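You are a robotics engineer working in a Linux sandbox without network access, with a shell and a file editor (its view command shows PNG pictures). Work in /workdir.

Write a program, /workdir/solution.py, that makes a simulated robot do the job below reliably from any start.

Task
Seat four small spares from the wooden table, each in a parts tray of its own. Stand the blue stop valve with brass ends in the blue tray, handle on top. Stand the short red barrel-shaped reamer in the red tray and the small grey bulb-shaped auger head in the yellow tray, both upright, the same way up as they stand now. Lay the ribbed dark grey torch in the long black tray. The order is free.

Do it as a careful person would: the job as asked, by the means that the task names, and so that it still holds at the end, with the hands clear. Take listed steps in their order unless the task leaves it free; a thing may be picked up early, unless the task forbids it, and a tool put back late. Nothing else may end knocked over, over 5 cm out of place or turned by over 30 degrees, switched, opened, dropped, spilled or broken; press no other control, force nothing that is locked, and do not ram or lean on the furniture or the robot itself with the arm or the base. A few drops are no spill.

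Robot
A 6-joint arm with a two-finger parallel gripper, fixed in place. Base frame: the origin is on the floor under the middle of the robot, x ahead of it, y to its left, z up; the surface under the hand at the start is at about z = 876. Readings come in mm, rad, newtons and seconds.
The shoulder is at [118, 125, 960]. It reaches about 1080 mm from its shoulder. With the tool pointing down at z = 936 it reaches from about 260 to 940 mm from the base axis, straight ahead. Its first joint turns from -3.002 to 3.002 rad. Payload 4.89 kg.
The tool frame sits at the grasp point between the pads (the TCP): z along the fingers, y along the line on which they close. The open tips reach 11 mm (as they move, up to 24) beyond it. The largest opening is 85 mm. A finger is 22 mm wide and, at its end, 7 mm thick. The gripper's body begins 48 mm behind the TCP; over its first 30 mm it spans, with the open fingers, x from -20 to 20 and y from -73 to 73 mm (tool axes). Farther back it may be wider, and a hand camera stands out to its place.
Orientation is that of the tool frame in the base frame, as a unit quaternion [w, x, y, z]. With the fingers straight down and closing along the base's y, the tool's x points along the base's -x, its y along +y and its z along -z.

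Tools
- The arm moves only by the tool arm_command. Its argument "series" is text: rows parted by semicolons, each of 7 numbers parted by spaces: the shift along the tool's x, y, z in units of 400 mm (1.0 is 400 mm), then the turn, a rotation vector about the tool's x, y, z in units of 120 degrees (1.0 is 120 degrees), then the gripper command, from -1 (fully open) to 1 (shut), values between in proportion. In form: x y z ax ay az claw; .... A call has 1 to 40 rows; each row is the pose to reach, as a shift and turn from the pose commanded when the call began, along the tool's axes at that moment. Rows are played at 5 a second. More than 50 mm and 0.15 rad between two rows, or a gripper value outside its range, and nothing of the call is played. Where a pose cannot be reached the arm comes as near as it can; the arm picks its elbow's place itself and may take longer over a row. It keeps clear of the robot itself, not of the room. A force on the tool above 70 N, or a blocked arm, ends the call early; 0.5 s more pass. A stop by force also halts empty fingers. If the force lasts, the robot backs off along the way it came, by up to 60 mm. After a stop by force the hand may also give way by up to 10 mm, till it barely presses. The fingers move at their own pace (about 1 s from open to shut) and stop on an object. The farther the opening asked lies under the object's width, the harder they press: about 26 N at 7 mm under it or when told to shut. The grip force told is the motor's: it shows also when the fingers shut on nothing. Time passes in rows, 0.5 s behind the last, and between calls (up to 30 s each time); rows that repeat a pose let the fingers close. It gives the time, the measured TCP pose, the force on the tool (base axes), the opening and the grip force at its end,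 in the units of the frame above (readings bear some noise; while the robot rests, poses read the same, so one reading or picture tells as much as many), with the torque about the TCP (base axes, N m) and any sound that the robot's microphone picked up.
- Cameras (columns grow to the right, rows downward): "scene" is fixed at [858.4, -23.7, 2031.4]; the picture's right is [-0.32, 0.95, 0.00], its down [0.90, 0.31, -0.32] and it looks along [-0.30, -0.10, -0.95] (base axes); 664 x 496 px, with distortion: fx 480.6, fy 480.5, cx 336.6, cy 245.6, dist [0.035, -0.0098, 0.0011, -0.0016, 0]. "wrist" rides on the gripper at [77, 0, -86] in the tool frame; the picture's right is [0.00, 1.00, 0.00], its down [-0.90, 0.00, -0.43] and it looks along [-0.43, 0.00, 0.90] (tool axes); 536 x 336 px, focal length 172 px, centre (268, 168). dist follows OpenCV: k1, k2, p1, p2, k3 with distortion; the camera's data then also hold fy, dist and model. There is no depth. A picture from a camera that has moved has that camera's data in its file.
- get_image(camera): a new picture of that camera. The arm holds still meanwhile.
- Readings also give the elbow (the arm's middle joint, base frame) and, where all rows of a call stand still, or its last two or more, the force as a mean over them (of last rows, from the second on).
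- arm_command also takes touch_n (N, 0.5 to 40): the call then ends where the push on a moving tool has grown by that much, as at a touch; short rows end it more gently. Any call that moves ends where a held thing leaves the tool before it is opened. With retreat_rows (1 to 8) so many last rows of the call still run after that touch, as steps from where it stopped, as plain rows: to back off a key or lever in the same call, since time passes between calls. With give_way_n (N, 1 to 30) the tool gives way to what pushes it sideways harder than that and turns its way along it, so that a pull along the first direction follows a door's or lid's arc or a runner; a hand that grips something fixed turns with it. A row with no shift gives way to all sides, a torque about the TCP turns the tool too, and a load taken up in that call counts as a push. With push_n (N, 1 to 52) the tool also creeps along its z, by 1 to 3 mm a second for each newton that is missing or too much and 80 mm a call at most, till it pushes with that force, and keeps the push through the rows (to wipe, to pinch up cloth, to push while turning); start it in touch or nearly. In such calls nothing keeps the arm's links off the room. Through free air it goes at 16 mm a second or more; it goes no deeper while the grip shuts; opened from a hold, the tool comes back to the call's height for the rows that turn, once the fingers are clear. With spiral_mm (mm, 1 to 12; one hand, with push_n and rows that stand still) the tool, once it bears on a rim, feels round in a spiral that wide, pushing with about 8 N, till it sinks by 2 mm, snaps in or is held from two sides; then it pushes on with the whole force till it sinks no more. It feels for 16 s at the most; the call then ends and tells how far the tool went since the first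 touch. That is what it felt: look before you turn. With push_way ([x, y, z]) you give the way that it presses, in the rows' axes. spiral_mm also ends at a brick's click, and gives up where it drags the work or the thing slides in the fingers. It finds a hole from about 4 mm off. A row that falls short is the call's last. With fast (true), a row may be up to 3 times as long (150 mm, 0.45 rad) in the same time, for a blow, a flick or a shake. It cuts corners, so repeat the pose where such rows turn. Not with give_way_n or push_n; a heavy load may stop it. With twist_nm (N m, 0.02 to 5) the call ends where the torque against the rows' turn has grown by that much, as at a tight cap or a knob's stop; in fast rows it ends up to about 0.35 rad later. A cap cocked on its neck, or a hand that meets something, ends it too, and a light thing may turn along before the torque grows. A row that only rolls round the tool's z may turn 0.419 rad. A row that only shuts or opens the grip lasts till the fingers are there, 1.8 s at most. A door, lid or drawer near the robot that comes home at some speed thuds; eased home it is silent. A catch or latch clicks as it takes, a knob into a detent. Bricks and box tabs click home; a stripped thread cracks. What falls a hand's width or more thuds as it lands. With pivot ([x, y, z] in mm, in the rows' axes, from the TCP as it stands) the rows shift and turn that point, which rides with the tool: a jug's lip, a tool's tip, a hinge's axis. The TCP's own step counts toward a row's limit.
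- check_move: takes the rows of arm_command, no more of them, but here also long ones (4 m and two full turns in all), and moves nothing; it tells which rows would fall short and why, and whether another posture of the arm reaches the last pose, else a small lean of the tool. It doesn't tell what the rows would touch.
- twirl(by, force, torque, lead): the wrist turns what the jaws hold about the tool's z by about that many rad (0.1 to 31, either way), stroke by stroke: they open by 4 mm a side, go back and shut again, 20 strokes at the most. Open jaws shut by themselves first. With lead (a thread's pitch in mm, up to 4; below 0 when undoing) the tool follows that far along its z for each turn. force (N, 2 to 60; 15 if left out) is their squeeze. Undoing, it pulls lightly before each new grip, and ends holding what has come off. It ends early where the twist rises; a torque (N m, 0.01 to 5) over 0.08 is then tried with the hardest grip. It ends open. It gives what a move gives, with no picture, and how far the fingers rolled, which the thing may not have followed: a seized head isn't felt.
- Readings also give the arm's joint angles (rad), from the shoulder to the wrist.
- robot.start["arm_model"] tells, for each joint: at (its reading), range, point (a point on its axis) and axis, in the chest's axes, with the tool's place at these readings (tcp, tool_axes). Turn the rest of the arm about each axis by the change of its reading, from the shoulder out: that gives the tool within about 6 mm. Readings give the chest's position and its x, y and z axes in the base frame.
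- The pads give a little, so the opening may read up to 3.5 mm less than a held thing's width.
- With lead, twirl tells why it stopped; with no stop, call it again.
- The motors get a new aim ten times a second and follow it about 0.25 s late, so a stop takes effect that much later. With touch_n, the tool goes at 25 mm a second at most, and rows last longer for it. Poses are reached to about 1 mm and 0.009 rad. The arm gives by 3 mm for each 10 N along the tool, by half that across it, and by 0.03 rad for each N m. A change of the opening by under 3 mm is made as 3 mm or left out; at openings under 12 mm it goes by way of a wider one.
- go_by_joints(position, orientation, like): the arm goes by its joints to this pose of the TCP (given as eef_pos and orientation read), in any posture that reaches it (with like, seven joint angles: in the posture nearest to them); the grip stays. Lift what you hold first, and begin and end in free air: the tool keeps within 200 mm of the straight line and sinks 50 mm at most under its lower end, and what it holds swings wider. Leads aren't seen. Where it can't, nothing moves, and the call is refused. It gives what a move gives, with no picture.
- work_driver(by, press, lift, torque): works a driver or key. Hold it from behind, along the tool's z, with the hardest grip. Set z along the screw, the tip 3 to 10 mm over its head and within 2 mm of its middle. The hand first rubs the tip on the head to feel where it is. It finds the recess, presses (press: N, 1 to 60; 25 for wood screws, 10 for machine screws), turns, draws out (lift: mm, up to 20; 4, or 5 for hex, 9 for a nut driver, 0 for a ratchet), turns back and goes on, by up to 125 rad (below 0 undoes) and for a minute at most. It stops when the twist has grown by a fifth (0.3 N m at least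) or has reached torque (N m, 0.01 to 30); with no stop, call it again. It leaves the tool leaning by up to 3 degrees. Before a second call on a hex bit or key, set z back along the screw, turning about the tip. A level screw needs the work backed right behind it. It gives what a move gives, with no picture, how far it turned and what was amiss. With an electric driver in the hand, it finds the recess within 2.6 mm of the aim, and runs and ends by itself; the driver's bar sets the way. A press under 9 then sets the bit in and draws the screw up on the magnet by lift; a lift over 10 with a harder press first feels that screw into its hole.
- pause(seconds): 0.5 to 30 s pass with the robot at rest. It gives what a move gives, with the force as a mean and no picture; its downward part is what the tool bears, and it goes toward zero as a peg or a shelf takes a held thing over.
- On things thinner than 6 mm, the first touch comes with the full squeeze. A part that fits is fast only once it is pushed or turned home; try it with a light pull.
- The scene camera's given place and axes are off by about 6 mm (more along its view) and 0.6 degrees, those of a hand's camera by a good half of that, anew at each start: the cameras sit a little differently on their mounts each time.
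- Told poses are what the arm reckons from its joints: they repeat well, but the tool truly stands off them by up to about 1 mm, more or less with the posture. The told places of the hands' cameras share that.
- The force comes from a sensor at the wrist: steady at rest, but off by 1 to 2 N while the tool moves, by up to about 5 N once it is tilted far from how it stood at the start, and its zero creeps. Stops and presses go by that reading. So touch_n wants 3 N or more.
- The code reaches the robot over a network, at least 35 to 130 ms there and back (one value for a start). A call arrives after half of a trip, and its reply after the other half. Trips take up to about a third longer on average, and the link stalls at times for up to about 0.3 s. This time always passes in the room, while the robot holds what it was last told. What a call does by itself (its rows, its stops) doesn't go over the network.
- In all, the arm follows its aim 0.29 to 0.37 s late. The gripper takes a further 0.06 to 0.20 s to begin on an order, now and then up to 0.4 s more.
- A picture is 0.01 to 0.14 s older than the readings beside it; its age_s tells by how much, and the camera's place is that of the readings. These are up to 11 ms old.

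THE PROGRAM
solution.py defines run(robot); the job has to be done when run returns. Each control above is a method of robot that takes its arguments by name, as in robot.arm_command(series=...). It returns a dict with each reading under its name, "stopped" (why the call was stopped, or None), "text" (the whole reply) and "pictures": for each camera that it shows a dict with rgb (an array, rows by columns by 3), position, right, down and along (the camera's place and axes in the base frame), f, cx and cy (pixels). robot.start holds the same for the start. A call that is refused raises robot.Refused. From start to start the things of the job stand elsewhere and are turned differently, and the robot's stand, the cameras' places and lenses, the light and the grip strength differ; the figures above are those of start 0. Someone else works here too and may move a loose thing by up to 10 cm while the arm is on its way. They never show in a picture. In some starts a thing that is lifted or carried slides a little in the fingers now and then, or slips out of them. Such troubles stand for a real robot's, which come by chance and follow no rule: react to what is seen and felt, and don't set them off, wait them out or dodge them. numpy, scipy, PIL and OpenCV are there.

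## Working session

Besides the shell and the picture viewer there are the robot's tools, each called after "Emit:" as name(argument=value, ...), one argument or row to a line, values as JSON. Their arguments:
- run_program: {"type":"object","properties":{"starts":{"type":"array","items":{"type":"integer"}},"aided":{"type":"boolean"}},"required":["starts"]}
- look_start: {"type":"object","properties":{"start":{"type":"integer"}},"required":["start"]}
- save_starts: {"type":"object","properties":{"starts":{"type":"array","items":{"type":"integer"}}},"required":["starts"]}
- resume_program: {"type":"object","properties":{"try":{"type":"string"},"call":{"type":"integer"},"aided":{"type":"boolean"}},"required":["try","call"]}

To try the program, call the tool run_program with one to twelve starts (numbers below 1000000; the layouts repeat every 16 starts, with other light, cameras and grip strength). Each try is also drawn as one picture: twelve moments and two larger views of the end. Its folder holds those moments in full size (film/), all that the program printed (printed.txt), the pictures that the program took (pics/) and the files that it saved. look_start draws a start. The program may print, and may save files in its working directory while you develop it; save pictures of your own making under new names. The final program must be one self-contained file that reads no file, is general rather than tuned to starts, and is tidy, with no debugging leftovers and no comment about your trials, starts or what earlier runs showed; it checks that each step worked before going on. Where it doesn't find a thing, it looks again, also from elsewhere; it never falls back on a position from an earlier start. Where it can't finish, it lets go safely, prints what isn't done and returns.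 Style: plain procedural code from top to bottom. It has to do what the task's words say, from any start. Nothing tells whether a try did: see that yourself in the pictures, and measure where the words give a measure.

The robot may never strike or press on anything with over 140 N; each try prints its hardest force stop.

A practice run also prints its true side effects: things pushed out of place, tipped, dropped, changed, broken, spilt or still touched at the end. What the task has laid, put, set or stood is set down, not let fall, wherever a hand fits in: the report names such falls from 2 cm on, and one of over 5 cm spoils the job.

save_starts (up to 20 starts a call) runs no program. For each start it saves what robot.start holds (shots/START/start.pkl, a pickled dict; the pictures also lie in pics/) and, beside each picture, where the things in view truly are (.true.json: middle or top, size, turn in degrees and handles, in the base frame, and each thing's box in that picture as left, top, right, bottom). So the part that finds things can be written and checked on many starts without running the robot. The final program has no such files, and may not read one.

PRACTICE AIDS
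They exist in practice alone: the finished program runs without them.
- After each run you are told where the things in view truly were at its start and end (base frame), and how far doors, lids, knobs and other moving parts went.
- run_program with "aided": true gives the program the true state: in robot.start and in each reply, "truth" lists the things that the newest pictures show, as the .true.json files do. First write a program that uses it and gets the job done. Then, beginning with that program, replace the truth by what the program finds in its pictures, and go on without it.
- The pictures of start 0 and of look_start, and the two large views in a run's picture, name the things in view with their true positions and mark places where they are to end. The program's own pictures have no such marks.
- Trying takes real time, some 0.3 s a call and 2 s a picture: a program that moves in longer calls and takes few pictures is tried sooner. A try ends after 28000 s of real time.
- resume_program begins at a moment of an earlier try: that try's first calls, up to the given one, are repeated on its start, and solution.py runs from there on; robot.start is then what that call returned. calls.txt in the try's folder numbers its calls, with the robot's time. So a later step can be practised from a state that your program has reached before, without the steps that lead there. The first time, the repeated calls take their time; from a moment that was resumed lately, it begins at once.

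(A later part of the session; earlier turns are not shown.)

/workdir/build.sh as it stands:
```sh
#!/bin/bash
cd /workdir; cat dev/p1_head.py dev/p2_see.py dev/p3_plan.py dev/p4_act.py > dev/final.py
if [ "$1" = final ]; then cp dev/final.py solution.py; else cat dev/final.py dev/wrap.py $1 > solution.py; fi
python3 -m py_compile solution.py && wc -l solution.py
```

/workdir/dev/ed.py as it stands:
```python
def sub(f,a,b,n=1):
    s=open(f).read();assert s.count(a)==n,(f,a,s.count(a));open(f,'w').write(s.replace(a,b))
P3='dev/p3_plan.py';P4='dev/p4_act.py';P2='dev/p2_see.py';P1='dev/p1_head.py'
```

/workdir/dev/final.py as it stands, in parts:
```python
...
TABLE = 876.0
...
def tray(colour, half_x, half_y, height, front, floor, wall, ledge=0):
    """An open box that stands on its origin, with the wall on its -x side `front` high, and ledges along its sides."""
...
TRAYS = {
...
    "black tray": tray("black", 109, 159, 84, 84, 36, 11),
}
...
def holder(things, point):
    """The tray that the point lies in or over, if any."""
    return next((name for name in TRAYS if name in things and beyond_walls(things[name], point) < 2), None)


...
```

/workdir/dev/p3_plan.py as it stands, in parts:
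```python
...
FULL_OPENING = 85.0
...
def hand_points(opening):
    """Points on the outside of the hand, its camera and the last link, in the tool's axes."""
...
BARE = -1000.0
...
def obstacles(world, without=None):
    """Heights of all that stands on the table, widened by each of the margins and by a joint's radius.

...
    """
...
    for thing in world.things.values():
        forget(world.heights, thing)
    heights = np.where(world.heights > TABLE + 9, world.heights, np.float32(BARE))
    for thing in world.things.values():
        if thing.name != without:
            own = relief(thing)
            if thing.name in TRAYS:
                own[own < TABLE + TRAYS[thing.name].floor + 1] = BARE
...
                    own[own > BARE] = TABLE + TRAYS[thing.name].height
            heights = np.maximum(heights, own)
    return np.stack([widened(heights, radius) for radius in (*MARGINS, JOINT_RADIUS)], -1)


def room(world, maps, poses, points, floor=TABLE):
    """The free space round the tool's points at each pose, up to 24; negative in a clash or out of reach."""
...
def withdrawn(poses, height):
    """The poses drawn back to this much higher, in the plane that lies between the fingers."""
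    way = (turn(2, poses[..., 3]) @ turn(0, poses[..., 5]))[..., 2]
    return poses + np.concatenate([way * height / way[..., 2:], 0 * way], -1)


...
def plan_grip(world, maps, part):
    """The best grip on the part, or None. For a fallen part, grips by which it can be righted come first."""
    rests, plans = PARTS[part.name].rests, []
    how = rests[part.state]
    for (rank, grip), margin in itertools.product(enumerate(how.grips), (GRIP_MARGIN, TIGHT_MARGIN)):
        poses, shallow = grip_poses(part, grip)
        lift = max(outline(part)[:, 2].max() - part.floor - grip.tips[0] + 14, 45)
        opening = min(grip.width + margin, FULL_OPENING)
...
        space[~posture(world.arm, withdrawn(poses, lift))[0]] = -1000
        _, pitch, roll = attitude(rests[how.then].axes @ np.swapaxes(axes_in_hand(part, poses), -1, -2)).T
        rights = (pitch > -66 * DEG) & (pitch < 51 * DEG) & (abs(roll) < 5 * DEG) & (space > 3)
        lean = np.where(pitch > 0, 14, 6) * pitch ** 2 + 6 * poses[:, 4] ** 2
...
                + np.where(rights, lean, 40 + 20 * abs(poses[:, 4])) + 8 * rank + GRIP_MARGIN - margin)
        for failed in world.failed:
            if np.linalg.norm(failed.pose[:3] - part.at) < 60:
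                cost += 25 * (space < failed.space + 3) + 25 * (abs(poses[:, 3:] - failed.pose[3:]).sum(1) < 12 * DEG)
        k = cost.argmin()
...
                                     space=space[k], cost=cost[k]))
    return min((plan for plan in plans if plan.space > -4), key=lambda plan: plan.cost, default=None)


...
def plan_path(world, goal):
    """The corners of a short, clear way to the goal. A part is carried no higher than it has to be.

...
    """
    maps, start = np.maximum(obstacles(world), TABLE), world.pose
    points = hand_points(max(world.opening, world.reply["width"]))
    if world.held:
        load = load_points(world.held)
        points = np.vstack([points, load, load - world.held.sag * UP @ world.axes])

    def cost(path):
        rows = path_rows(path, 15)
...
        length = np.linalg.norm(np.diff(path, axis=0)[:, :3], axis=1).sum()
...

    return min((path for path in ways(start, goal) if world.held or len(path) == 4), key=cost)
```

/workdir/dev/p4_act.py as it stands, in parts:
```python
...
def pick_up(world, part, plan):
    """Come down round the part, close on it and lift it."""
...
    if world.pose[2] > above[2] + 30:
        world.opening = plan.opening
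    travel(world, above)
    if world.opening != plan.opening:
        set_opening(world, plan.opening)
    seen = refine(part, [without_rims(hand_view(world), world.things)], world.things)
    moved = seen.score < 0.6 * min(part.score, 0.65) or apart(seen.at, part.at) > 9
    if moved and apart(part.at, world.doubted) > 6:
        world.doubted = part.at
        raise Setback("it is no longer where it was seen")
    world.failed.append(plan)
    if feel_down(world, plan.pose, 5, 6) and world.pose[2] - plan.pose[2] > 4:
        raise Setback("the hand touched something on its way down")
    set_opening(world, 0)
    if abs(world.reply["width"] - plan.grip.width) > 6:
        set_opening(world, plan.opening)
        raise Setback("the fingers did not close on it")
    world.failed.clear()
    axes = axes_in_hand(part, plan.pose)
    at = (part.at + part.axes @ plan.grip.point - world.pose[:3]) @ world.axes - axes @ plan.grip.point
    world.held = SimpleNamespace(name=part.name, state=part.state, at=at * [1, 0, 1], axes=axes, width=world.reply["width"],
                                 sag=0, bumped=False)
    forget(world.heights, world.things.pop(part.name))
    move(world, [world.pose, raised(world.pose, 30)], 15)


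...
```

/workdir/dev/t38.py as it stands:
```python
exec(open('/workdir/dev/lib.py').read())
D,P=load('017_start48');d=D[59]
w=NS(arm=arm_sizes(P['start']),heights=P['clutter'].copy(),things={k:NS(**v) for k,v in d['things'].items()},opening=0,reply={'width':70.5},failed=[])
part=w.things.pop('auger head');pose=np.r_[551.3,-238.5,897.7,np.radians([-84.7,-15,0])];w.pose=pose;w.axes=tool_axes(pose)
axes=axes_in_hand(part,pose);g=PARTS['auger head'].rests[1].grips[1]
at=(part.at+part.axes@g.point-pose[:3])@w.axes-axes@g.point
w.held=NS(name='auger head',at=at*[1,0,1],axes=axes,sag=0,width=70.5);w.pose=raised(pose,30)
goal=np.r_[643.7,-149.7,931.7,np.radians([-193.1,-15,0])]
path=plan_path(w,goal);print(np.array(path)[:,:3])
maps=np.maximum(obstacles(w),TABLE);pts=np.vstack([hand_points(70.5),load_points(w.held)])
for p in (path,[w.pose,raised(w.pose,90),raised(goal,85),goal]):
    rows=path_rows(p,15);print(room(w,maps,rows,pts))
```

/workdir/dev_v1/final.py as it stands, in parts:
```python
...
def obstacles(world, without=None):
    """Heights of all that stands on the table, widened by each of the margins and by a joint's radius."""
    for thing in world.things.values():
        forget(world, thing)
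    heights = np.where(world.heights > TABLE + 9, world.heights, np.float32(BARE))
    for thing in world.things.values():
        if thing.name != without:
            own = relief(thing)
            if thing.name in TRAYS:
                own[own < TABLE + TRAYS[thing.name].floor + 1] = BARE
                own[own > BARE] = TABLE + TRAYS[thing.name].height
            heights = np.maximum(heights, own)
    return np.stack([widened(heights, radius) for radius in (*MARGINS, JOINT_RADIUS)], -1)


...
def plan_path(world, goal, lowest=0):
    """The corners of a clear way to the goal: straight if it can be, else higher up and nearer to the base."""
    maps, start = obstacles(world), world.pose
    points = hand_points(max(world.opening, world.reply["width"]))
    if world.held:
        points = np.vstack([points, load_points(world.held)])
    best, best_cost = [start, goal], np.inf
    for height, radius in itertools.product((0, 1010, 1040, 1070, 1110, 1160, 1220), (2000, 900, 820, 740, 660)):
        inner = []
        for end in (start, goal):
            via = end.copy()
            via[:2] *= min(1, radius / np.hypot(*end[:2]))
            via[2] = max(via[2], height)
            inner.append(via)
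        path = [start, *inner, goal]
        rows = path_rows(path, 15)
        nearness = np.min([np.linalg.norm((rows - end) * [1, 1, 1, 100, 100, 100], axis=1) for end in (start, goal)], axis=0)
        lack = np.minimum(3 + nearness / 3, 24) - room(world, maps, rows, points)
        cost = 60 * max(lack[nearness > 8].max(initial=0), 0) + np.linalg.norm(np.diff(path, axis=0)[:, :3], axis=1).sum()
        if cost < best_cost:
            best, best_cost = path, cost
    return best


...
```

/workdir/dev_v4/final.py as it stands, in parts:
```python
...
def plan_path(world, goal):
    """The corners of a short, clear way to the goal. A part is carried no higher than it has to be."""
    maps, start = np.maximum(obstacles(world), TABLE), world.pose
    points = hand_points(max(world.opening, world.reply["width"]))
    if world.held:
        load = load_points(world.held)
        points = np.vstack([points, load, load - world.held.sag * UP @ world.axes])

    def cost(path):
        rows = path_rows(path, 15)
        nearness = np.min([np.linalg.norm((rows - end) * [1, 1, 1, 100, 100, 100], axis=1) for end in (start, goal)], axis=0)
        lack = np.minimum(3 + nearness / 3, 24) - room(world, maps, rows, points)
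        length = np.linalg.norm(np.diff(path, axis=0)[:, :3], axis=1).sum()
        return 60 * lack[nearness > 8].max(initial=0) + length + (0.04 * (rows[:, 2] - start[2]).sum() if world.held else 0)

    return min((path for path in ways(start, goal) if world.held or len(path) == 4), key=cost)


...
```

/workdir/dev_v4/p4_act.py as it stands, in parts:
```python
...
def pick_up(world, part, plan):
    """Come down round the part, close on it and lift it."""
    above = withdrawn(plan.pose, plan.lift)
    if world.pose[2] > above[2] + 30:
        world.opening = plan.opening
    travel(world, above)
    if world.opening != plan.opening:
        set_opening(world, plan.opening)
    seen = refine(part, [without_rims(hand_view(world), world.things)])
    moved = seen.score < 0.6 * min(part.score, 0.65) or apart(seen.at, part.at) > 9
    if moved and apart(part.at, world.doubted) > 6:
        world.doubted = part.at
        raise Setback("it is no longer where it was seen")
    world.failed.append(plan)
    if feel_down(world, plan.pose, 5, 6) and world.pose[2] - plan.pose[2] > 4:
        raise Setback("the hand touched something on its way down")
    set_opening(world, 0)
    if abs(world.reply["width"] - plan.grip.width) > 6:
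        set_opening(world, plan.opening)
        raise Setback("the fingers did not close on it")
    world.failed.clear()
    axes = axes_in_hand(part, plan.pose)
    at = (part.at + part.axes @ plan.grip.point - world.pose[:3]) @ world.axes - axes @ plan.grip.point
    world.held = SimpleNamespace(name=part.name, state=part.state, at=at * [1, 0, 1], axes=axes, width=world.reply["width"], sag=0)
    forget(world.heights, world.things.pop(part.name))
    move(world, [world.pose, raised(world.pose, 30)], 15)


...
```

```bash
cd /workdir; grep -c "def support" dev/p4_act.py; python3 - <<'E'
exec(open('dev/ed.py').read())
# paths: going straight up from either end is always safe on a height map
sub(P3,'''        nearness = np.min([np.linalg.norm((rows - end) * [1, 1, 1, 100, 100, 100], axis=1) for end in (start, goal)], axis=0)
        lack = np.minimum(3 + nearness / 3, 24) - room(world, maps, rows, points)
        length = np.linalg.norm(np.diff(path, axis=0)[:, :3], axis=1).sum()
        return 60 * lack[nearness > 8].max(initial=0) + length + (0.04 * (rows[:, 2] - start[2]).sum() if world.held else 0)
''','''        aside = np.min([np.linalg.norm((rows - end) * [1, 1, 0, 100, 100, 100], axis=1) for end in (start, goal)], axis=0)
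        space = room(world, maps, rows, points)
        lack = (np.minimum(3 + aside / 3, 24) - space + 20 * (space <= 0))[(aside > 2) | (space < -500)]
        length = np.linalg.norm(np.diff(path, axis=0)[:, :3], axis=1).sum()
        return 60 * lack.max(initial=0) + length + (0.04 * (rows[:, 2] - start[2]).sum() if world.held else 0)
''')
sub(P3,'''    """The corners of a short, clear way to the goal. A part is carried no higher than it has to be."""''',
'''    """The corners of a short, clear way to the goal. A part is carried no higher than it has to be.

    Straight over either end there is as much room as at that end; the farther aside, the more is asked for.
    """''')
# exact walls for the tray that holds the part to be gripped
sub(P3,'''    """Heights of all that stands on the table, widened by each of the margins and by a joint's radius."""
''','''    """Heights of all that stands on the table, widened by each of the margins and by a joint's radius.

    A tray's low wall counts as low only for gripping a part that was seen in that tray.
    """
    looked_into = without and holder(world.things, world.things[without].at)
''')
sub(P3,'''                own[own > BARE] = TABLE + TRAYS[thing.name].height
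''','''                if thing.name != looked_into:
                    own[own > BARE] = TABLE + TRAYS[thing.name].height
''')
sub(P3,'''        space = room(world, maps, poses, hand_points(opening), part.floor)
''','''        shut = hand_points(grip.width)
        space = room(world, maps, poses, np.vstack([hand_points(opening), shut[shut[:, 2] > -20]]), part.floor)
''')
sub(P4,'''    above = withdrawn(plan.pose, plan.lift)
''','''    hovers = withdrawn(np.tile(plan.pose, (7, 1)), plan.lift + np.arange(0, 140, 20)[:, None])
    above = hovers[np.minimum(room(world, obstacles(world), hovers, hand_points(FULL_OPENING)), 9).argmax()]
''')
E
./build.sh >/dev/null; python3 dev/t38.py | head -6; cat dev/t13.py
```

```text
1
[[ 551.3 -238.5  927.7]
 [ 551.3 -238.5 1040. ]
 [ 642.8 -149.5 1040. ]
 [ 643.7 -149.7  931.7]]
[-3.3 -3.  -2.1 -2.1 -0.6  1.6  7.4 17.7 24.  24.  24.  24.  24.  24.  24.  24.  24.  24.  24.  24.  24.  24.  24.  24.  24.  24.  24.  24.  24.  24.  24.  24.  24.  24.  24.  24.  24.  24.  24.
 24.  24. ]
exec(open('/workdir/dev/lib.py').read())
import time
for r in ('011_start0','011_start13','011_start4'):
    D,P=load(r)
    d=[d for d in D.values() if 'pick_up' in d['who']][0]
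    for name in PARTS:
        w=NS(arm=arm_sizes(P['start']),heights=P['heights'].copy(),things={a:NS(**b) for a,b in d['things'].items()},pose=d['pose'].copy(),failed=[],held=None,opening=85,reply={'width':85},axes=d['axes'])
        if name not in w.things: continue
        part=w.things[name]
        t=time.time();plan=plan_grip(w,obstacles(w,name),part);t1=time.time()
        w.pose=plan.pose;w.axes=tool_axes(w.pose)
        axes=axes_in_hand(part,plan.pose)
        at=(part.at+part.axes@plan.grip.point-w.pose[:3])@w.axes-axes@plan.grip.point
        w.held=NS(name=name,state=0,at=at*[1,0,1],axes=axes,width=plan.grip.width,sag=0);w.opening=0;w.reply={'width':plan.grip.width}
        w.things.pop(name);w.pose=raised(w.pose,30)
        tn=PARTS[name].tray;fl=TABLE+TRAYS[tn].floor
        ps=plan_set_down(w,obstacles(w),tray_spots(w.things[tn]),0,fl);t2=time.time()
        path=plan_path(w,raised(ps[0].pose,TABLE+TRAYS[tn].height+25-fl));t3=time.time()
        print(r,name,'%.2f %.2f %.2f'%(t1-t,t2-t1,t3-t2),len(path_rows(path,35)),[np.round(p[:3]).astype(int).tolist() for p in path])
```

```bash
cd /workdir && ls && wc -l dev/p*.py && cat dev/p1_head.py
```

```text
__pycache__
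build.sh
dev
dev_v1
dev_v2
dev_v3
dev_v4
pics
runs
shots
solution.py
start0
tab.py
  151 dev/p1_head.py
  354 dev/p2_see.py
  359 dev/p3_plan.py
  472 dev/p4_act.py
 1336 total
"""Seat a stop valve, a reamer, an auger head and a torch, each in its own parts tray.

Parts and trays are found by fitting shape models to the pictures. Pairs of hand-camera pictures
give a height map, and grips, set-downs and paths are planned clear of it. Units: mm, rad, N.
"""
import itertools
from types import SimpleNamespace

import cv2
import numpy as np
from scipy.optimize import minimize
from scipy.spatial import cKDTree
from scipy.spatial.transform import Rotation

TABLE = 876.0
UP = np.array([0.0, 0.0, 1.0])
DEG = np.pi / 180
FULL_TURN = 2 * np.pi
TIME_FOR_A_PART = 400.0
TIME_FOR_THE_JOB = 1500.0


# ---------------------------------------------------------------- geometry

def turn(axis, angle):
    """Rotation matrices about the x (0), y (1) or z (2) axis, for one angle or an array of them."""
    angle = np.asarray(angle, float)
    vectors = angle.reshape(-1, 1) * np.eye(3)[axis]
    return Rotation.from_rotvec(vectors).as_matrix().reshape(angle.shape + (3, 3))


def wrap(angle):
    return (angle + np.pi) % FULL_TURN - np.pi


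def apart(a, b):
    """The level distance between two places."""
    return np.linalg.norm(a[:2] - b[:2])


def grid(*axes):
    """Every combination of the given values, one to a row."""
    return np.stack(np.meshgrid(*axes, indexing="ij"), -1).reshape(-1, len(axes)).astype(float)


def ring(axis, level, radius, count=16):
    angles = np.arange(count) * FULL_TURN / count
    return np.roll(np.c_[np.full(count, level), radius * np.cos(angles), radius * np.sin(angles)], axis, 1)


def turned(colour, axis, *profile):
    """Convex pieces of a round body; the profile lists (place along the axis, radius)."""
    rings = [ring(axis, level, radius) for level, radius in profile]
    return [(colour, np.vstack(pair)) for pair in zip(rings, rings[1:])]


def block(colour, *spans):
    return [(colour, grid(*spans))]


# ---------------------------------------------------------------- the things of the job

def rest(axes, period, seek, grips=(), grain=None, paint=None, then=0):
    """A way of resting: the thing's axes, and the period of its look in yaw (0 if it is round).

    seek: the colour, radius and height of a spot by which it is noticed.
    grips: each a point, the axis to close along (None for any level line), the width there, and
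    the heights over the floor that the fingertips may take.
    grain: a colour that shows stripes, and the axis across them.
    paint: colours that look different in this rest. then: the rest to bring it into next.
    """
    grips = [SimpleNamespace(point=np.array(point, float), closing=closing, width=width, tips=tips)
             for point, closing, width, tips in grips]
    return SimpleNamespace(axes=axes, period=period, seek=seek, grips=grips, grain=grain, paint=paint or {}, then=then)


def tray(colour, half_x, half_y, height, front, floor, wall, ledge=0):
    """An open box that stands on its origin, with the wall on its -x side `front` high, and ledges along its sides."""
    xs, ys = (-half_x, half_x), (-half_y, half_y)
    pieces = (block(colour, xs, ys, (0, floor))
              + block(colour, xs, (-half_y, wall - half_y), (0, height))
              + block(colour, xs, (half_y - wall, half_y), (0, height))
              + block(colour, (half_x - wall, half_x), ys, (0, height))
              + block(colour, (-half_x, wall - half_x), ys, (0, front)))
    for side in (-1, 1) if ledge else ():
        pieces += block(colour, (18 - half_x, half_x), (side * half_y, side * (half_y + ledge)), (height - 8, height - 3))
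    return SimpleNamespace(pieces=pieces, rests=[rest(np.eye(3), FULL_TURN, (colour, 0.6 * half_y, 45))], size=half_y,
                           sure=0.48, inner=np.array([half_x, half_y]) - wall, wall=wall, height=height, floor=floor)


TRAYS = {
    "blue tray": tray("blue", 100, 100, 100, 40.5, 4, 6, ledge=4),
    "red tray": tray("red", 100, 100, 100, 40.5, 4, 6, ledge=4),
    "yellow tray": tray("yellow", 100, 100, 100, 40.5, 4, 6, ledge=4),
    "black tray": tray("black", 109, 159, 84, 84, 36, 11),
}

# The first rest of each part is the one that it has to end in; the others are those after a fall.
# sure: the fit from which on it counts as found. blends_in: it has much the colour of its tray.
PARTS = {
    "auger head": SimpleNamespace(
        tray="yellow tray", size=30, sure=0.47, blends_in=False,
        pieces=turned("smooth", 2, (-26, 14.3), (-2, 19.5), (26, 7.2), (42, 5.5)) + turned("steel", 2, (42, 5.9), (42.1, 5.9)),
        rests=[rest(np.eye(3), 0, ("steel", 6, 68), [((0, 0, -2), None, 39, (3, 8))]),
               rest(turn(1, 108 * DEG), FULL_TURN, ("pale", 13, 22), [((0, 0, -2), 1, 39, (2, 6)), ((0, 0, 8), 2, 69, (2,))],
                    paint={"smooth": "pale", "steel": "pale"})]),
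    "valve": SimpleNamespace(
        tray="blue tray", size=50, sure=0.4, blends_in=True,
        pieces=(turned("brass", 0, (-45, 22), (-28, 22)) + turned("brass", 0, (28, 22), (45, 22))
                + turned("navy", 0, (-28, 19), (0, 19), (28, 19)) + turned("navy", 2, (10, 14), (34, 14))
                + turned("brass", 2, (34, 7), (42, 7)) + turned("navy", 2, (42, 13), (55, 11))
                + block("navy", (-25, 25), (-6, 6), (55, 70))),
        rests=[rest(np.eye(3), np.pi, ("navy", 14, 45), [((0, 0, 30), 1, 28, (39,)), ((0, 0, 60), 0, 50, (62,))]),
               rest(turn(0, 45 * DEG), FULL_TURN, ("navy", 14, 40),
                    [((0, 0, 62), 0, 50, (45, 52)), ((34, 0, 0), 1, 44, (3, 10)), ((-34, 0, 0), 1, 44, (3, 10))]),
               rest(turn(0, 97 * DEG), FULL_TURN, ("navy", 14, 25),
                    [((0, 0, 62), 0, 50, (2,)), ((34, 0, 0), 2, 44, (3, 10)), ((-34, 0, 0), 2, 44, (3, 10))]),
               rest(turn(1, 111 * DEG), FULL_TURN, ("brass", 16, 88), [((-36, 0, 0), 1, 44, (67,))]),
               rest(turn(1, 90 * DEG), FULL_TURN, ("brass", 16, 88), [((-36, 0, 0), 1, 44, (65,))])]),
    "reamer": SimpleNamespace(
        tray="red tray", size=30, sure=0.57, blends_in=True,
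        pieces=(turned("plain red", 2, (-25.1, 24), (-25, 24)) + turned("red", 2, (-25, 24), (-19, 25.5), (19, 25.5), (25, 23))
                + turned("grey", 2, (25, 19.5), (25.1, 19.5))),
        rests=[rest(np.eye(3), 0, ("red", 22, 35), [((0, 0, 2), None, 50, (5, 15, 24))]),
               rest(turn(1, 90 * DEG), FULL_TURN, ("red", 22, 30), [((0, 0, 0), 1, 51, (3, 10)), ((0, 0, 0), 2, 50, (6, 14))],
                    grain=("red", 1)),
               rest(turn(1, 180 * DEG), 0, ("red", 22, 35), [((0, 0, 0), None, 50, (5, 15))], then=1)]),
    "torch": SimpleNamespace(
        tray="black tray", size=55, sure=0.45, blends_in=True,
        pieces=(turned("matt", 0, (25, 20), (55, 20)) + turned("matt", 0, (1, 15.5), (25, 15.5))
                + turned("ribs", 0, (-50, 16.5), (1, 16.5)) + turned("matt", 0, (-55, 15), (-50, 15))),
        rests=[rest(turn(1, -3.5 * DEG), FULL_TURN, ("dark", 14, 25), [((4, 0, 0), 1, 32, (2, 6))], grain=("ribs", 0))]),
}
MODELS = {**TRAYS, **PARTS}


def corners(name):
    return np.vstack([points for _, points in MODELS[name].pieces])


def placed(name, state, x, y, yaw, floor):
    """A thing that rests on the given floor; `at` and `axes` take its model into the base frame."""
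    axes = turn(2, yaw) @ MODELS[name].rests[state].axes
    at = np.array([x, y, floor - (corners(name) @ axes[2]).min()])
    return SimpleNamespace(name=name, state=state, yaw=yaw, floor=floor, at=at, axes=axes, score=0.0)


def outline(thing):
    return corners(thing.name) @ thing.axes.T + thing.at
```

```bash
cd /workdir && cat dev/p3_plan.py
```

```text
# ---------------------------------------------------------------- the arm and the hand

CAMERA = np.array([77.0, 0.0, -86.0])
FULL_OPENING = 85.0
GRIP_MARGIN = 20.0
TIGHT_MARGIN = 9.0


def tool_axes(pose):
    """A pose is (x, y, z, yaw, pitch, roll). Pitch leans the fingers towards the yaw; roll tips the closing line."""
    pose = np.asarray(pose)
    return turn(2, pose[..., 3]) @ turn(0, pose[..., 5]) @ turn(1, -pose[..., 4]) @ np.diag([-1.0, 1.0, -1.0])


def attitude(axes):
    """Yaw, pitch and roll of the given tool axes."""
    yaw = np.arctan2(-axes[..., 0, 1], axes[..., 1, 1])
    return np.stack([yaw, np.arctan2(-axes[..., 2, 0], -axes[..., 2, 2]), np.arcsin(np.clip(axes[..., 2, 1], -1, 1))], -1)


def carried(poses, points):
    """Points given in the tool's axes, in the base frame at each pose."""
    return points @ np.swapaxes(tool_axes(poses), -1, -2) + poses[..., None, :3]


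def arm_sizes(start):
    """The link lengths of the arm, from its model."""
    model = start["arm_model"]
    points, axes = np.array(model["point"]), np.array(model["axis"])
    tcp, along = np.array(model["tcp"]), np.array(model["tool_axes"])[:, 2]
    hand = (tcp - points[5]) @ along
    wrist = tcp - hand * along

    def across(a, b):
        return np.linalg.norm(np.cross(b - a, axes[1]))

    return SimpleNamespace(shoulder=points[0] + start["chest position"], hand=hand, side=(wrist - points[0]) @ axes[1],
                           upper=across(points[1], points[3]), fore=across(points[3], points[4]),
                           link=across(points[4], wrist), roll_limit=model["range"][6][1] - 0.12)


def posture(arm, poses):
    """For each pose: whether the arm reaches it with ease, and the middles of its wrist joints."""
    axes = tool_axes(poses)
    wrist = poses[:, :3] - arm.hand * axes[..., 2] - arm.shoulder
    radius = np.maximum(np.hypot(wrist[:, 0], wrist[:, 1]), arm.side + 1)
    swing = np.arctan2(wrist[:, 1], wrist[:, 0]) - np.arcsin(arm.side / radius)
    normal = np.c_[-np.sin(swing), np.cos(swing), 0 * swing]
    link = np.cross(axes[..., 2], normal)
    link /= np.linalg.norm(link, axis=1, keepdims=True) + 1e-9
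    second = wrist - arm.link * link
    first = second - arm.side * normal
    elbow = np.arccos(np.clip(((first ** 2).sum(1) - arm.upper ** 2 - arm.fore ** 2) / (2 * arm.upper * arm.fore), -1, 1))
    roll = np.arctan2((np.cross(-link, axes[..., 0]) * axes[..., 2]).sum(1), -(link * axes[..., 0]).sum(1))
    roll = swing - poses[:, 3] + wrap(roll - swing + poses[:, 3])
    easy = ((elbow > 0.35) & (elbow < 2.6) & (abs(roll) < arm.roll_limit) & (radius > 290)
            & (np.hypot(poses[:, 0], poses[:, 1]) > 290) & (abs((axes[..., 2] * normal).sum(1)) < 0.9))
    return easy, np.stack([wrist, second, first], 1) + arm.shoulder


def tip_reach(opening):
    """How far the fingertips stand beyond the TCP at this opening."""
    return np.sqrt(57.2 ** 2 - (opening / 2 - 5.4) ** 2) - 32.5


def hand_blocks(opening):
    """The fingers, their links and the palm as boxes in the tool's axes."""
    half, tip = opening / 2, tip_reach(opening)
    finger = [((-11, 11), (half, half + 8), (tip - 14, tip)),
              ((-11, 11), (half, half + 17), (tip - 40, tip - 16)),
              ((-18, 18), (half, half + 31), (tip - 62, tip - 44)),
              ((-20, 20), (0, max(half + 31, 66)), (-90, -50))]
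    return finger + [(x, (-y[1], -y[0]), z) for x, y, z in finger]


def hand_points(opening):
    """Points on the outside of the hand, its camera and the last link, in the tool's axes."""
    points = []
    for spans in hand_blocks(opening) + [((42, 95), (-24, 24), (-112, -82))]:
        box = grid(*(np.linspace(low, high, int((high - low) / 12) + 2) for low, high in spans))
        points.append(box[(box[:, 2] == spans[2][1]) | np.isin(box[:, 0], spans[0]) & (box[:, 2] == spans[2][0])])
    return np.vstack(points + [ring(2, -70, 43, 20)] + [ring(2, level, 55, 24) for level in range(-82, -260, -24)])


# ---------------------------------------------------------------- the height map

MAP_CORNER = np.array([50.0, -1150.0])
MAP_SHAPE = (430, 650)
CELL = 3.0
BARE = -1000.0
MARGINS = np.array([0.0, 3, 6, 9, 12, 18, 24])
JOINT_RADIUS = 63


def cells(points):
    index = np.clip(np.rint((points[..., :2] - MAP_CORNER) / CELL), 0, np.array(MAP_SHAPE) - 1).astype(int)
    return index[..., 0], index[..., 1]


def widened(image, radius):
    side = 2 * int(round(radius / CELL)) + 1
    return cv2.dilate(image, cv2.getStructuringElement(cv2.MORPH_ELLIPSE, (side, side)))


def relief(thing):
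    """The thing's own height map."""
    image = np.full(MAP_SHAPE, BARE, np.float32)
    pieces = [points @ thing.axes.T + thing.at for _, points in MODELS[thing.name].pieces]
    for points in sorted(pieces, key=lambda piece: piece[:, 2].max()):
        fill_hull(image, ((points[:, :2] - MAP_CORNER) / CELL)[:, ::-1], float(points[:, 2].max()))
    return image


def drop_specks(heights):
    """Lone specks high over well seen ground are false matches."""
    known = heights > BARE
    doubtful = (heights > TABLE + 105) & (cv2.blur(np.float32(known), (15, 15)) > 0.35)
    surface, specks = (np.c_[np.argwhere(mask) * CELL, heights[mask]] for mask in (known, doubtful))
    heights[doubtful] = np.where(cKDTree(surface).query(specks, k=[20])[0][:, 0] < 20, specks[:, 2], BARE)


def map_points(world, points):
    """Enter new surface points; they replace what was known there, but for tall things, which may overhang."""
    seen = np.full(MAP_SHAPE, BARE, np.float32)
    np.maximum.at(seen, cells(points), np.float32(points[:, 2]))
    drop_specks(seen)
    seen = np.where(seen > BARE, seen, cv2.erode(cv2.dilate(seen, np.ones((3, 3))), np.ones((3, 3))))
    keep = (seen == BARE) | (world.heights > np.maximum(seen, TABLE + 115))
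    world.heights = np.where(keep, world.heights, seen)


def forget(heights, thing, level=BARE):
    """Take the thing's own surface out of a height map, and all that seems to be over a tray."""
    top = outline(thing)[:, 2].max() + 15 if thing.name in PARTS else np.inf
    heights[(widened(relief(thing), 12) > BARE) & (heights < top)] = level


def obstacles(world, without=None):
    """Heights of all that stands on the table, widened by each of the margins and by a joint's radius.

    A tray's low wall counts as low only for gripping a part that was seen in that tray.
    """
    looked_into = without and holder(world.things, world.things[without].at)
    for thing in world.things.values():
        forget(world.heights, thing)
    heights = np.where(world.heights > TABLE + 9, world.heights, np.float32(BARE))
    for thing in world.things.values():
        if thing.name != without:
            own = relief(thing)
            if thing.name in TRAYS:
                own[own < TABLE + TRAYS[thing.name].floor + 1] = BARE
                if thing.name != looked_into:
                    own[own > BARE] = TABLE + TRAYS[thing.name].height
            heights = np.maximum(heights, own)
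    return np.stack([widened(heights, radius) for radius in (*MARGINS, JOINT_RADIUS)], -1)


def room(world, maps, poses, points, floor=TABLE):
    """The free space round the tool's points at each pose, up to 24; negative in a clash or out of reach."""
    easy, joints = posture(world.arm, poses)
    result = np.full(len(poses), -1000.0)
    for chunk in np.array_split(np.flatnonzero(easy), 1 + easy.sum() // 300) if easy.any() else ():
        where = carried(poses[chunk], points)
        gaps = np.maximum(MARGINS, where[..., 2:] - maps[cells(where)][..., :-1]).min(-1)
        over_floor = np.where(points[:, 2] > -30, 24, where[..., 2] - floor).min(1)
        under = np.maximum(maps[cells(joints[chunk])][..., -1], TABLE)
        over_joints = (joints[chunk, :, 2] - JOINT_RADIUS - under).min(1)
        result[chunk] = np.minimum(gaps.min(1) - 0.3 * (gaps <= 0).sum(1), np.minimum(over_floor, over_joints))
    return result


# ---------------------------------------------------------------- planning

def bearing(point):
    return np.arctan2(point[1], point[0])


def raised(poses, height):
    return poses + np.multiply.outer(height, [0, 0, 1, 0, 0, 0])


def withdrawn(poses, height):
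    """The poses drawn back to this much higher, in the plane that lies between the fingers."""
    way = (turn(2, poses[..., 3]) @ turn(0, poses[..., 5]))[..., 2]
    return poses + np.concatenate([way * height / way[..., 2:], 0 * way], -1)


def sidestep(poses, distance):
    return poses + np.concatenate([tool_axes(poses)[..., 1] * distance, 0 * poses[..., :3]], -1)


def crowding(space):
    return np.maximum(18 - space, 0) ** 2 / 10


def plan_look(world, point, distance, lowest, side):
    """A pose from which the hand's camera, off in the direction `side`, sees the point clear of the fingers."""
    options = grid(bearing(point) + np.arange(-180, 151, 15) * DEG, np.array([-34, -26, -18, -10, 0, 12]) * DEG, [0], (1, 1.15, 1.3))
    poses = np.c_[np.zeros((len(options), 3)), options[:, :3]]
    axes = tool_axes(poses)
    rays = axes @ [-np.sin(10 * DEG), 0, np.cos(10 * DEG)]
    poses[:, :3] = point - rays * distance * options[:, 3:] - axes @ CAMERA
    maps, hand = obstacles(world), hand_points(FULL_OPENING)
    space = np.min([room(world, maps, sidestep(poses, step), hand) for step in (-32, 32)], axis=0)
    cost = (2 * (24 - space) + 50 * np.linalg.norm(rays + side / np.linalg.norm(side), axis=1) + 60 * options[:, 3]
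            + 2 * abs(poses[:, 3] - world.pose[3]) + np.maximum(lowest - poses[:, 2], 0))
    return poses[cost.argmin()] if space[cost.argmin()] > 10 else None


def axes_in_hand(part, poses):
    """The part's axes in those of the tool, once the pads have squared it up."""
    how = PARTS[part.name].rests[part.state]
    axes = part.axes if how.period else turn(2, poses[..., 3]) @ how.axes
    return np.swapaxes(tool_axes(poses * [1, 1, 1, 1, 1, 0]), -1, -2) @ axes


def grip_poses(part, grip):
    """The poses from which the grip can be taken, and for each how much shallower it is than at best."""
    middle = part.at + part.axes @ grip.point
    yaws, rolls = bearing(middle) + np.arange(-180, 180, 10) * DEG, [0]
    if grip.closing is not None:
        line = part.axes[:, grip.closing]
        yaws = np.arctan2(-line[0], line[1]) + np.arange(-2, 3) * np.pi
        rolls = np.array([-24, -18, -12, -8, -4, 0, 4, 8, 12, 18, 24] if part.state else [-12, -8, -4, 0, 4, 8, 12]) * DEG
    pitches = np.arange(-70, 56, 5) if part.state else np.arange(-35, 26, 5)
    yaw, pitch, roll, tip = grid(yaws, pitches * DEG, rolls, grip.tips).T
    poses = np.c_[np.tile(middle, (len(yaw), 1)), yaw, pitch, roll]
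    tip = tip + 11 * abs(np.sin(pitch)) + (grip.width / 2 + 8) * abs(np.sin(roll))
    headroom = middle[2] - part.floor - tip
    depth = np.clip(headroom / np.cos(pitch), 8 if part.state else -4, 24)
    poses[:, :3] += tool_axes(poses)[..., 2] * (depth - tip_reach(grip.width))[:, None]
    poses[:, 2] += np.maximum(depth * np.cos(pitch) - headroom, 0)
    return poses, tip - grip.tips[0]


def plan_grip(world, maps, part):
    """The best grip on the part, or None. For a fallen part, grips by which it can be righted come first."""
    rests, plans = PARTS[part.name].rests, []
    how = rests[part.state]
    for (rank, grip), margin in itertools.product(enumerate(how.grips), (GRIP_MARGIN, TIGHT_MARGIN)):
        poses, shallow = grip_poses(part, grip)
        lift = max(outline(part)[:, 2].max() - part.floor - grip.tips[0] + 14, 45)
        opening = min(grip.width + margin, FULL_OPENING)
        shut = hand_points(grip.width)
        space = room(world, maps, poses, np.vstack([hand_points(opening), shut[shut[:, 2] > -20]]), part.floor)
        space[~posture(world.arm, withdrawn(poses, lift))[0]] = -1000
        _, pitch, roll = attitude(rests[how.then].axes @ np.swapaxes(axes_in_hand(part, poses), -1, -2)).T
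        rights = (pitch > -66 * DEG) & (pitch < 51 * DEG) & (abs(roll) < 5 * DEG) & (space > 3)
        lean = np.where(pitch > 0, 14, 6) * pitch ** 2 + 6 * poses[:, 4] ** 2
        cost = (crowding(space) + 0.5 * shallow + 50 * abs(poses[:, 5]) + 0.7 * abs(poses[:, 3] - world.pose[3])
                + np.where(rights, lean, 40 + 20 * abs(poses[:, 4])) + 8 * rank + GRIP_MARGIN - margin)
        for failed in world.failed:
            if np.linalg.norm(failed.pose[:3] - part.at) < 60:
                cost += 25 * (space < failed.space + 3) + 25 * (abs(poses[:, 3:] - failed.pose[3:]).sum(1) < 12 * DEG)
        k = cost.argmin()
        plans.append(SimpleNamespace(pose=poses[k], lift=lift, grip=grip, opening=opening, rights=rights[k],
                                     space=space[k], cost=cost[k]))
    return min((plan for plan in plans if plan.space > -4), key=lambda plan: plan.cost, default=None)


def load_points(held):
    return corners(held.name)[::2] @ held.axes.T + held.at


def plan_set_down(world, maps, spots, state, floor):
    """Ways of setting the held part down in the given rest at one of the spots (x, y, cost), the best first."""
    held = world.held
    _, pitch, roll = attitude(PARTS[held.name].rests[state].axes @ held.axes.T)
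    standing = placed(held.name, state, 0, 0, 0, floor)
    lift = outline(standing)[:, 2].max() - floor + 20
    points, plans = np.vstack([hand_points(min(held.width + GRIP_MARGIN, FULL_OPENING)), load_points(held)]), []
    for yaw in bearing(spots[0]) + np.arange(-180, 180, 15) * DEG:
        poses = np.c_[spots[:, :2], np.tile([standing.at[2], yaw, pitch, roll], (len(spots), 1))]
        poses[:, :3] -= tool_axes(poses[0]) @ held.at
        space = room(world, maps, poses, points, floor)
        space[~posture(world.arm, raised(poses, 125))[0]] = -1000
        cost = crowding(space) + spots[:, 2] + 0.7 * abs(yaw - world.pose[3])
        k = cost.argmin()
        axes = tool_axes(poses[k]) @ held.axes @ standing.axes.T
        part = placed(held.name, state, *spots[k, :2], bearing(axes[:, 0]), floor)
        plans.append(SimpleNamespace(pose=poses[k], lift=lift, part=part, space=space[k], cost=cost[k]))
    return sorted((plan for plan in plans if plan.space > 5), key=lambda plan: plan.cost)


def tray_spots(box):
    offsets = grid(np.arange(-40, 41, 10), np.arange(-40, 41, 10), [0])
    return np.c_[(offsets @ box.axes.T + box.at)[:, :2], 0.12 * np.linalg.norm(offsets, axis=1)]


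def table_spots(world, maps):
    """Places where the table was seen to be bare, with a cost that grows near other things and far from the hand."""
    bare = cv2.blur(np.float32(abs(world.heights - TABLE) < 7), (41, 41))
    clearance = CELL * cv2.distanceTransform(np.uint8(maps[..., 0] < TABLE + 15), cv2.DIST_L2, 5)
    spots = grid(range(420, 800, 25), range(-700, 500, 25))
    spots = spots[(bare[cells(spots)] > 0.25) & (clearance[cells(spots)] > 55) & (np.linalg.norm(spots, axis=1) < 800)]
    cost = 0.03 * np.linalg.norm(spots - world.pose[:2], axis=1) - 0.25 * np.minimum(clearance[cells(spots)], 120)
    return np.c_[spots, cost][np.argsort(cost)[:70]]


def plan_stopover(world, maps):
    """Where to set the held part down on the table: righted if it can be, else so that the next grip can right it."""
    held, spots = world.held, table_spots(world, maps)
    if not len(spots):
        return None
    plans = plan_set_down(world, maps, spots, PARTS[held.name].rests[held.state].then, TABLE)
    if plans:
        return plans[0]
    plans = plan_set_down(world, maps, spots, held.state, TABLE)
    grips = [plan_grip(world, maps, plan.part) for plan in plans]
    costs = [plan.cost + (grip.cost if grip else 200) for plan, grip in zip(plans, grips)]
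    return plans[np.argmin(costs)] if plans else None


def path_rows(corners_of_path, step):
    """Poses along straight legs, easing in and out of each leg."""
    rows = []
    for a, b in zip(corners_of_path, corners_of_path[1:]):
        length = max(np.linalg.norm(b[:3] - a[:3]) / step, abs(b[3:] - a[3:]).sum() / 0.14)
        if length > 0.01:
            share = np.linspace(0, 1, int(1.3 * length) + 3)[1:, None]
            rows.extend(a + (b - a) * (0.4 * share + 0.6 * share ** 2 * (3 - 2 * share)))
    return np.array(rows or corners_of_path[-1:])


def ways(start, goal):
    """Ways to choose from, by their corners: straight, higher up and nearer to the base, or low till near the goal."""
    for height, radius in itertools.product((0, 1010, 1040, 1070, 1110, 1160, 1220), (2000, 900, 820, 740, 660)):
        inner = [np.r_[end[:2] * min(1, radius / np.hypot(*end[:2])), max(end[2], height), end[3:]] for end in (start, goal)]
        yield [start, *inner, goal]
    distance = apart(start, goal)
    for lift, left in itertools.product((0, 20, 45), (130, 160, 190, 230, 280, 340)):
        if left < distance and start[2] + lift < goal[2] < TABLE + 200:
            foot, top = (goal + (start - goal) * rest_of_way / distance for rest_of_way in (left, left - 35))
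            foot[2], top[2] = start[2] + lift, goal[2]
            yield [start, raised(start, lift), foot, top, goal]


def plan_path(world, goal):
    """The corners of a short, clear way to the goal. A part is carried no higher than it has to be.

    Straight over either end there is as much room as at that end; the farther aside, the more is asked for.
    """
    maps, start = np.maximum(obstacles(world), TABLE), world.pose
    points = hand_points(max(world.opening, world.reply["width"]))
    if world.held:
        load = load_points(world.held)
        points = np.vstack([points, load, load - world.held.sag * UP @ world.axes])

    def cost(path):
        rows = path_rows(path, 15)
        aside = np.min([np.linalg.norm((rows - end) * [1, 1, 0, 100, 100, 100], axis=1) for end in (start, goal)], axis=0)
        space = room(world, maps, rows, points)
        lack = (np.minimum(3 + aside / 3, 24) - space + 20 * (space <= 0))[(aside > 2) | (space < -500)]
        length = np.linalg.norm(np.diff(path, axis=0)[:, :3], axis=1).sum()
        return 60 * lack.max(initial=0) + length + (0.04 * (rows[:, 2] - start[2]).sum() if world.held else 0)

    return min((path for path in ways(start, goal) if world.held or len(path) == 4), key=cost)
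```

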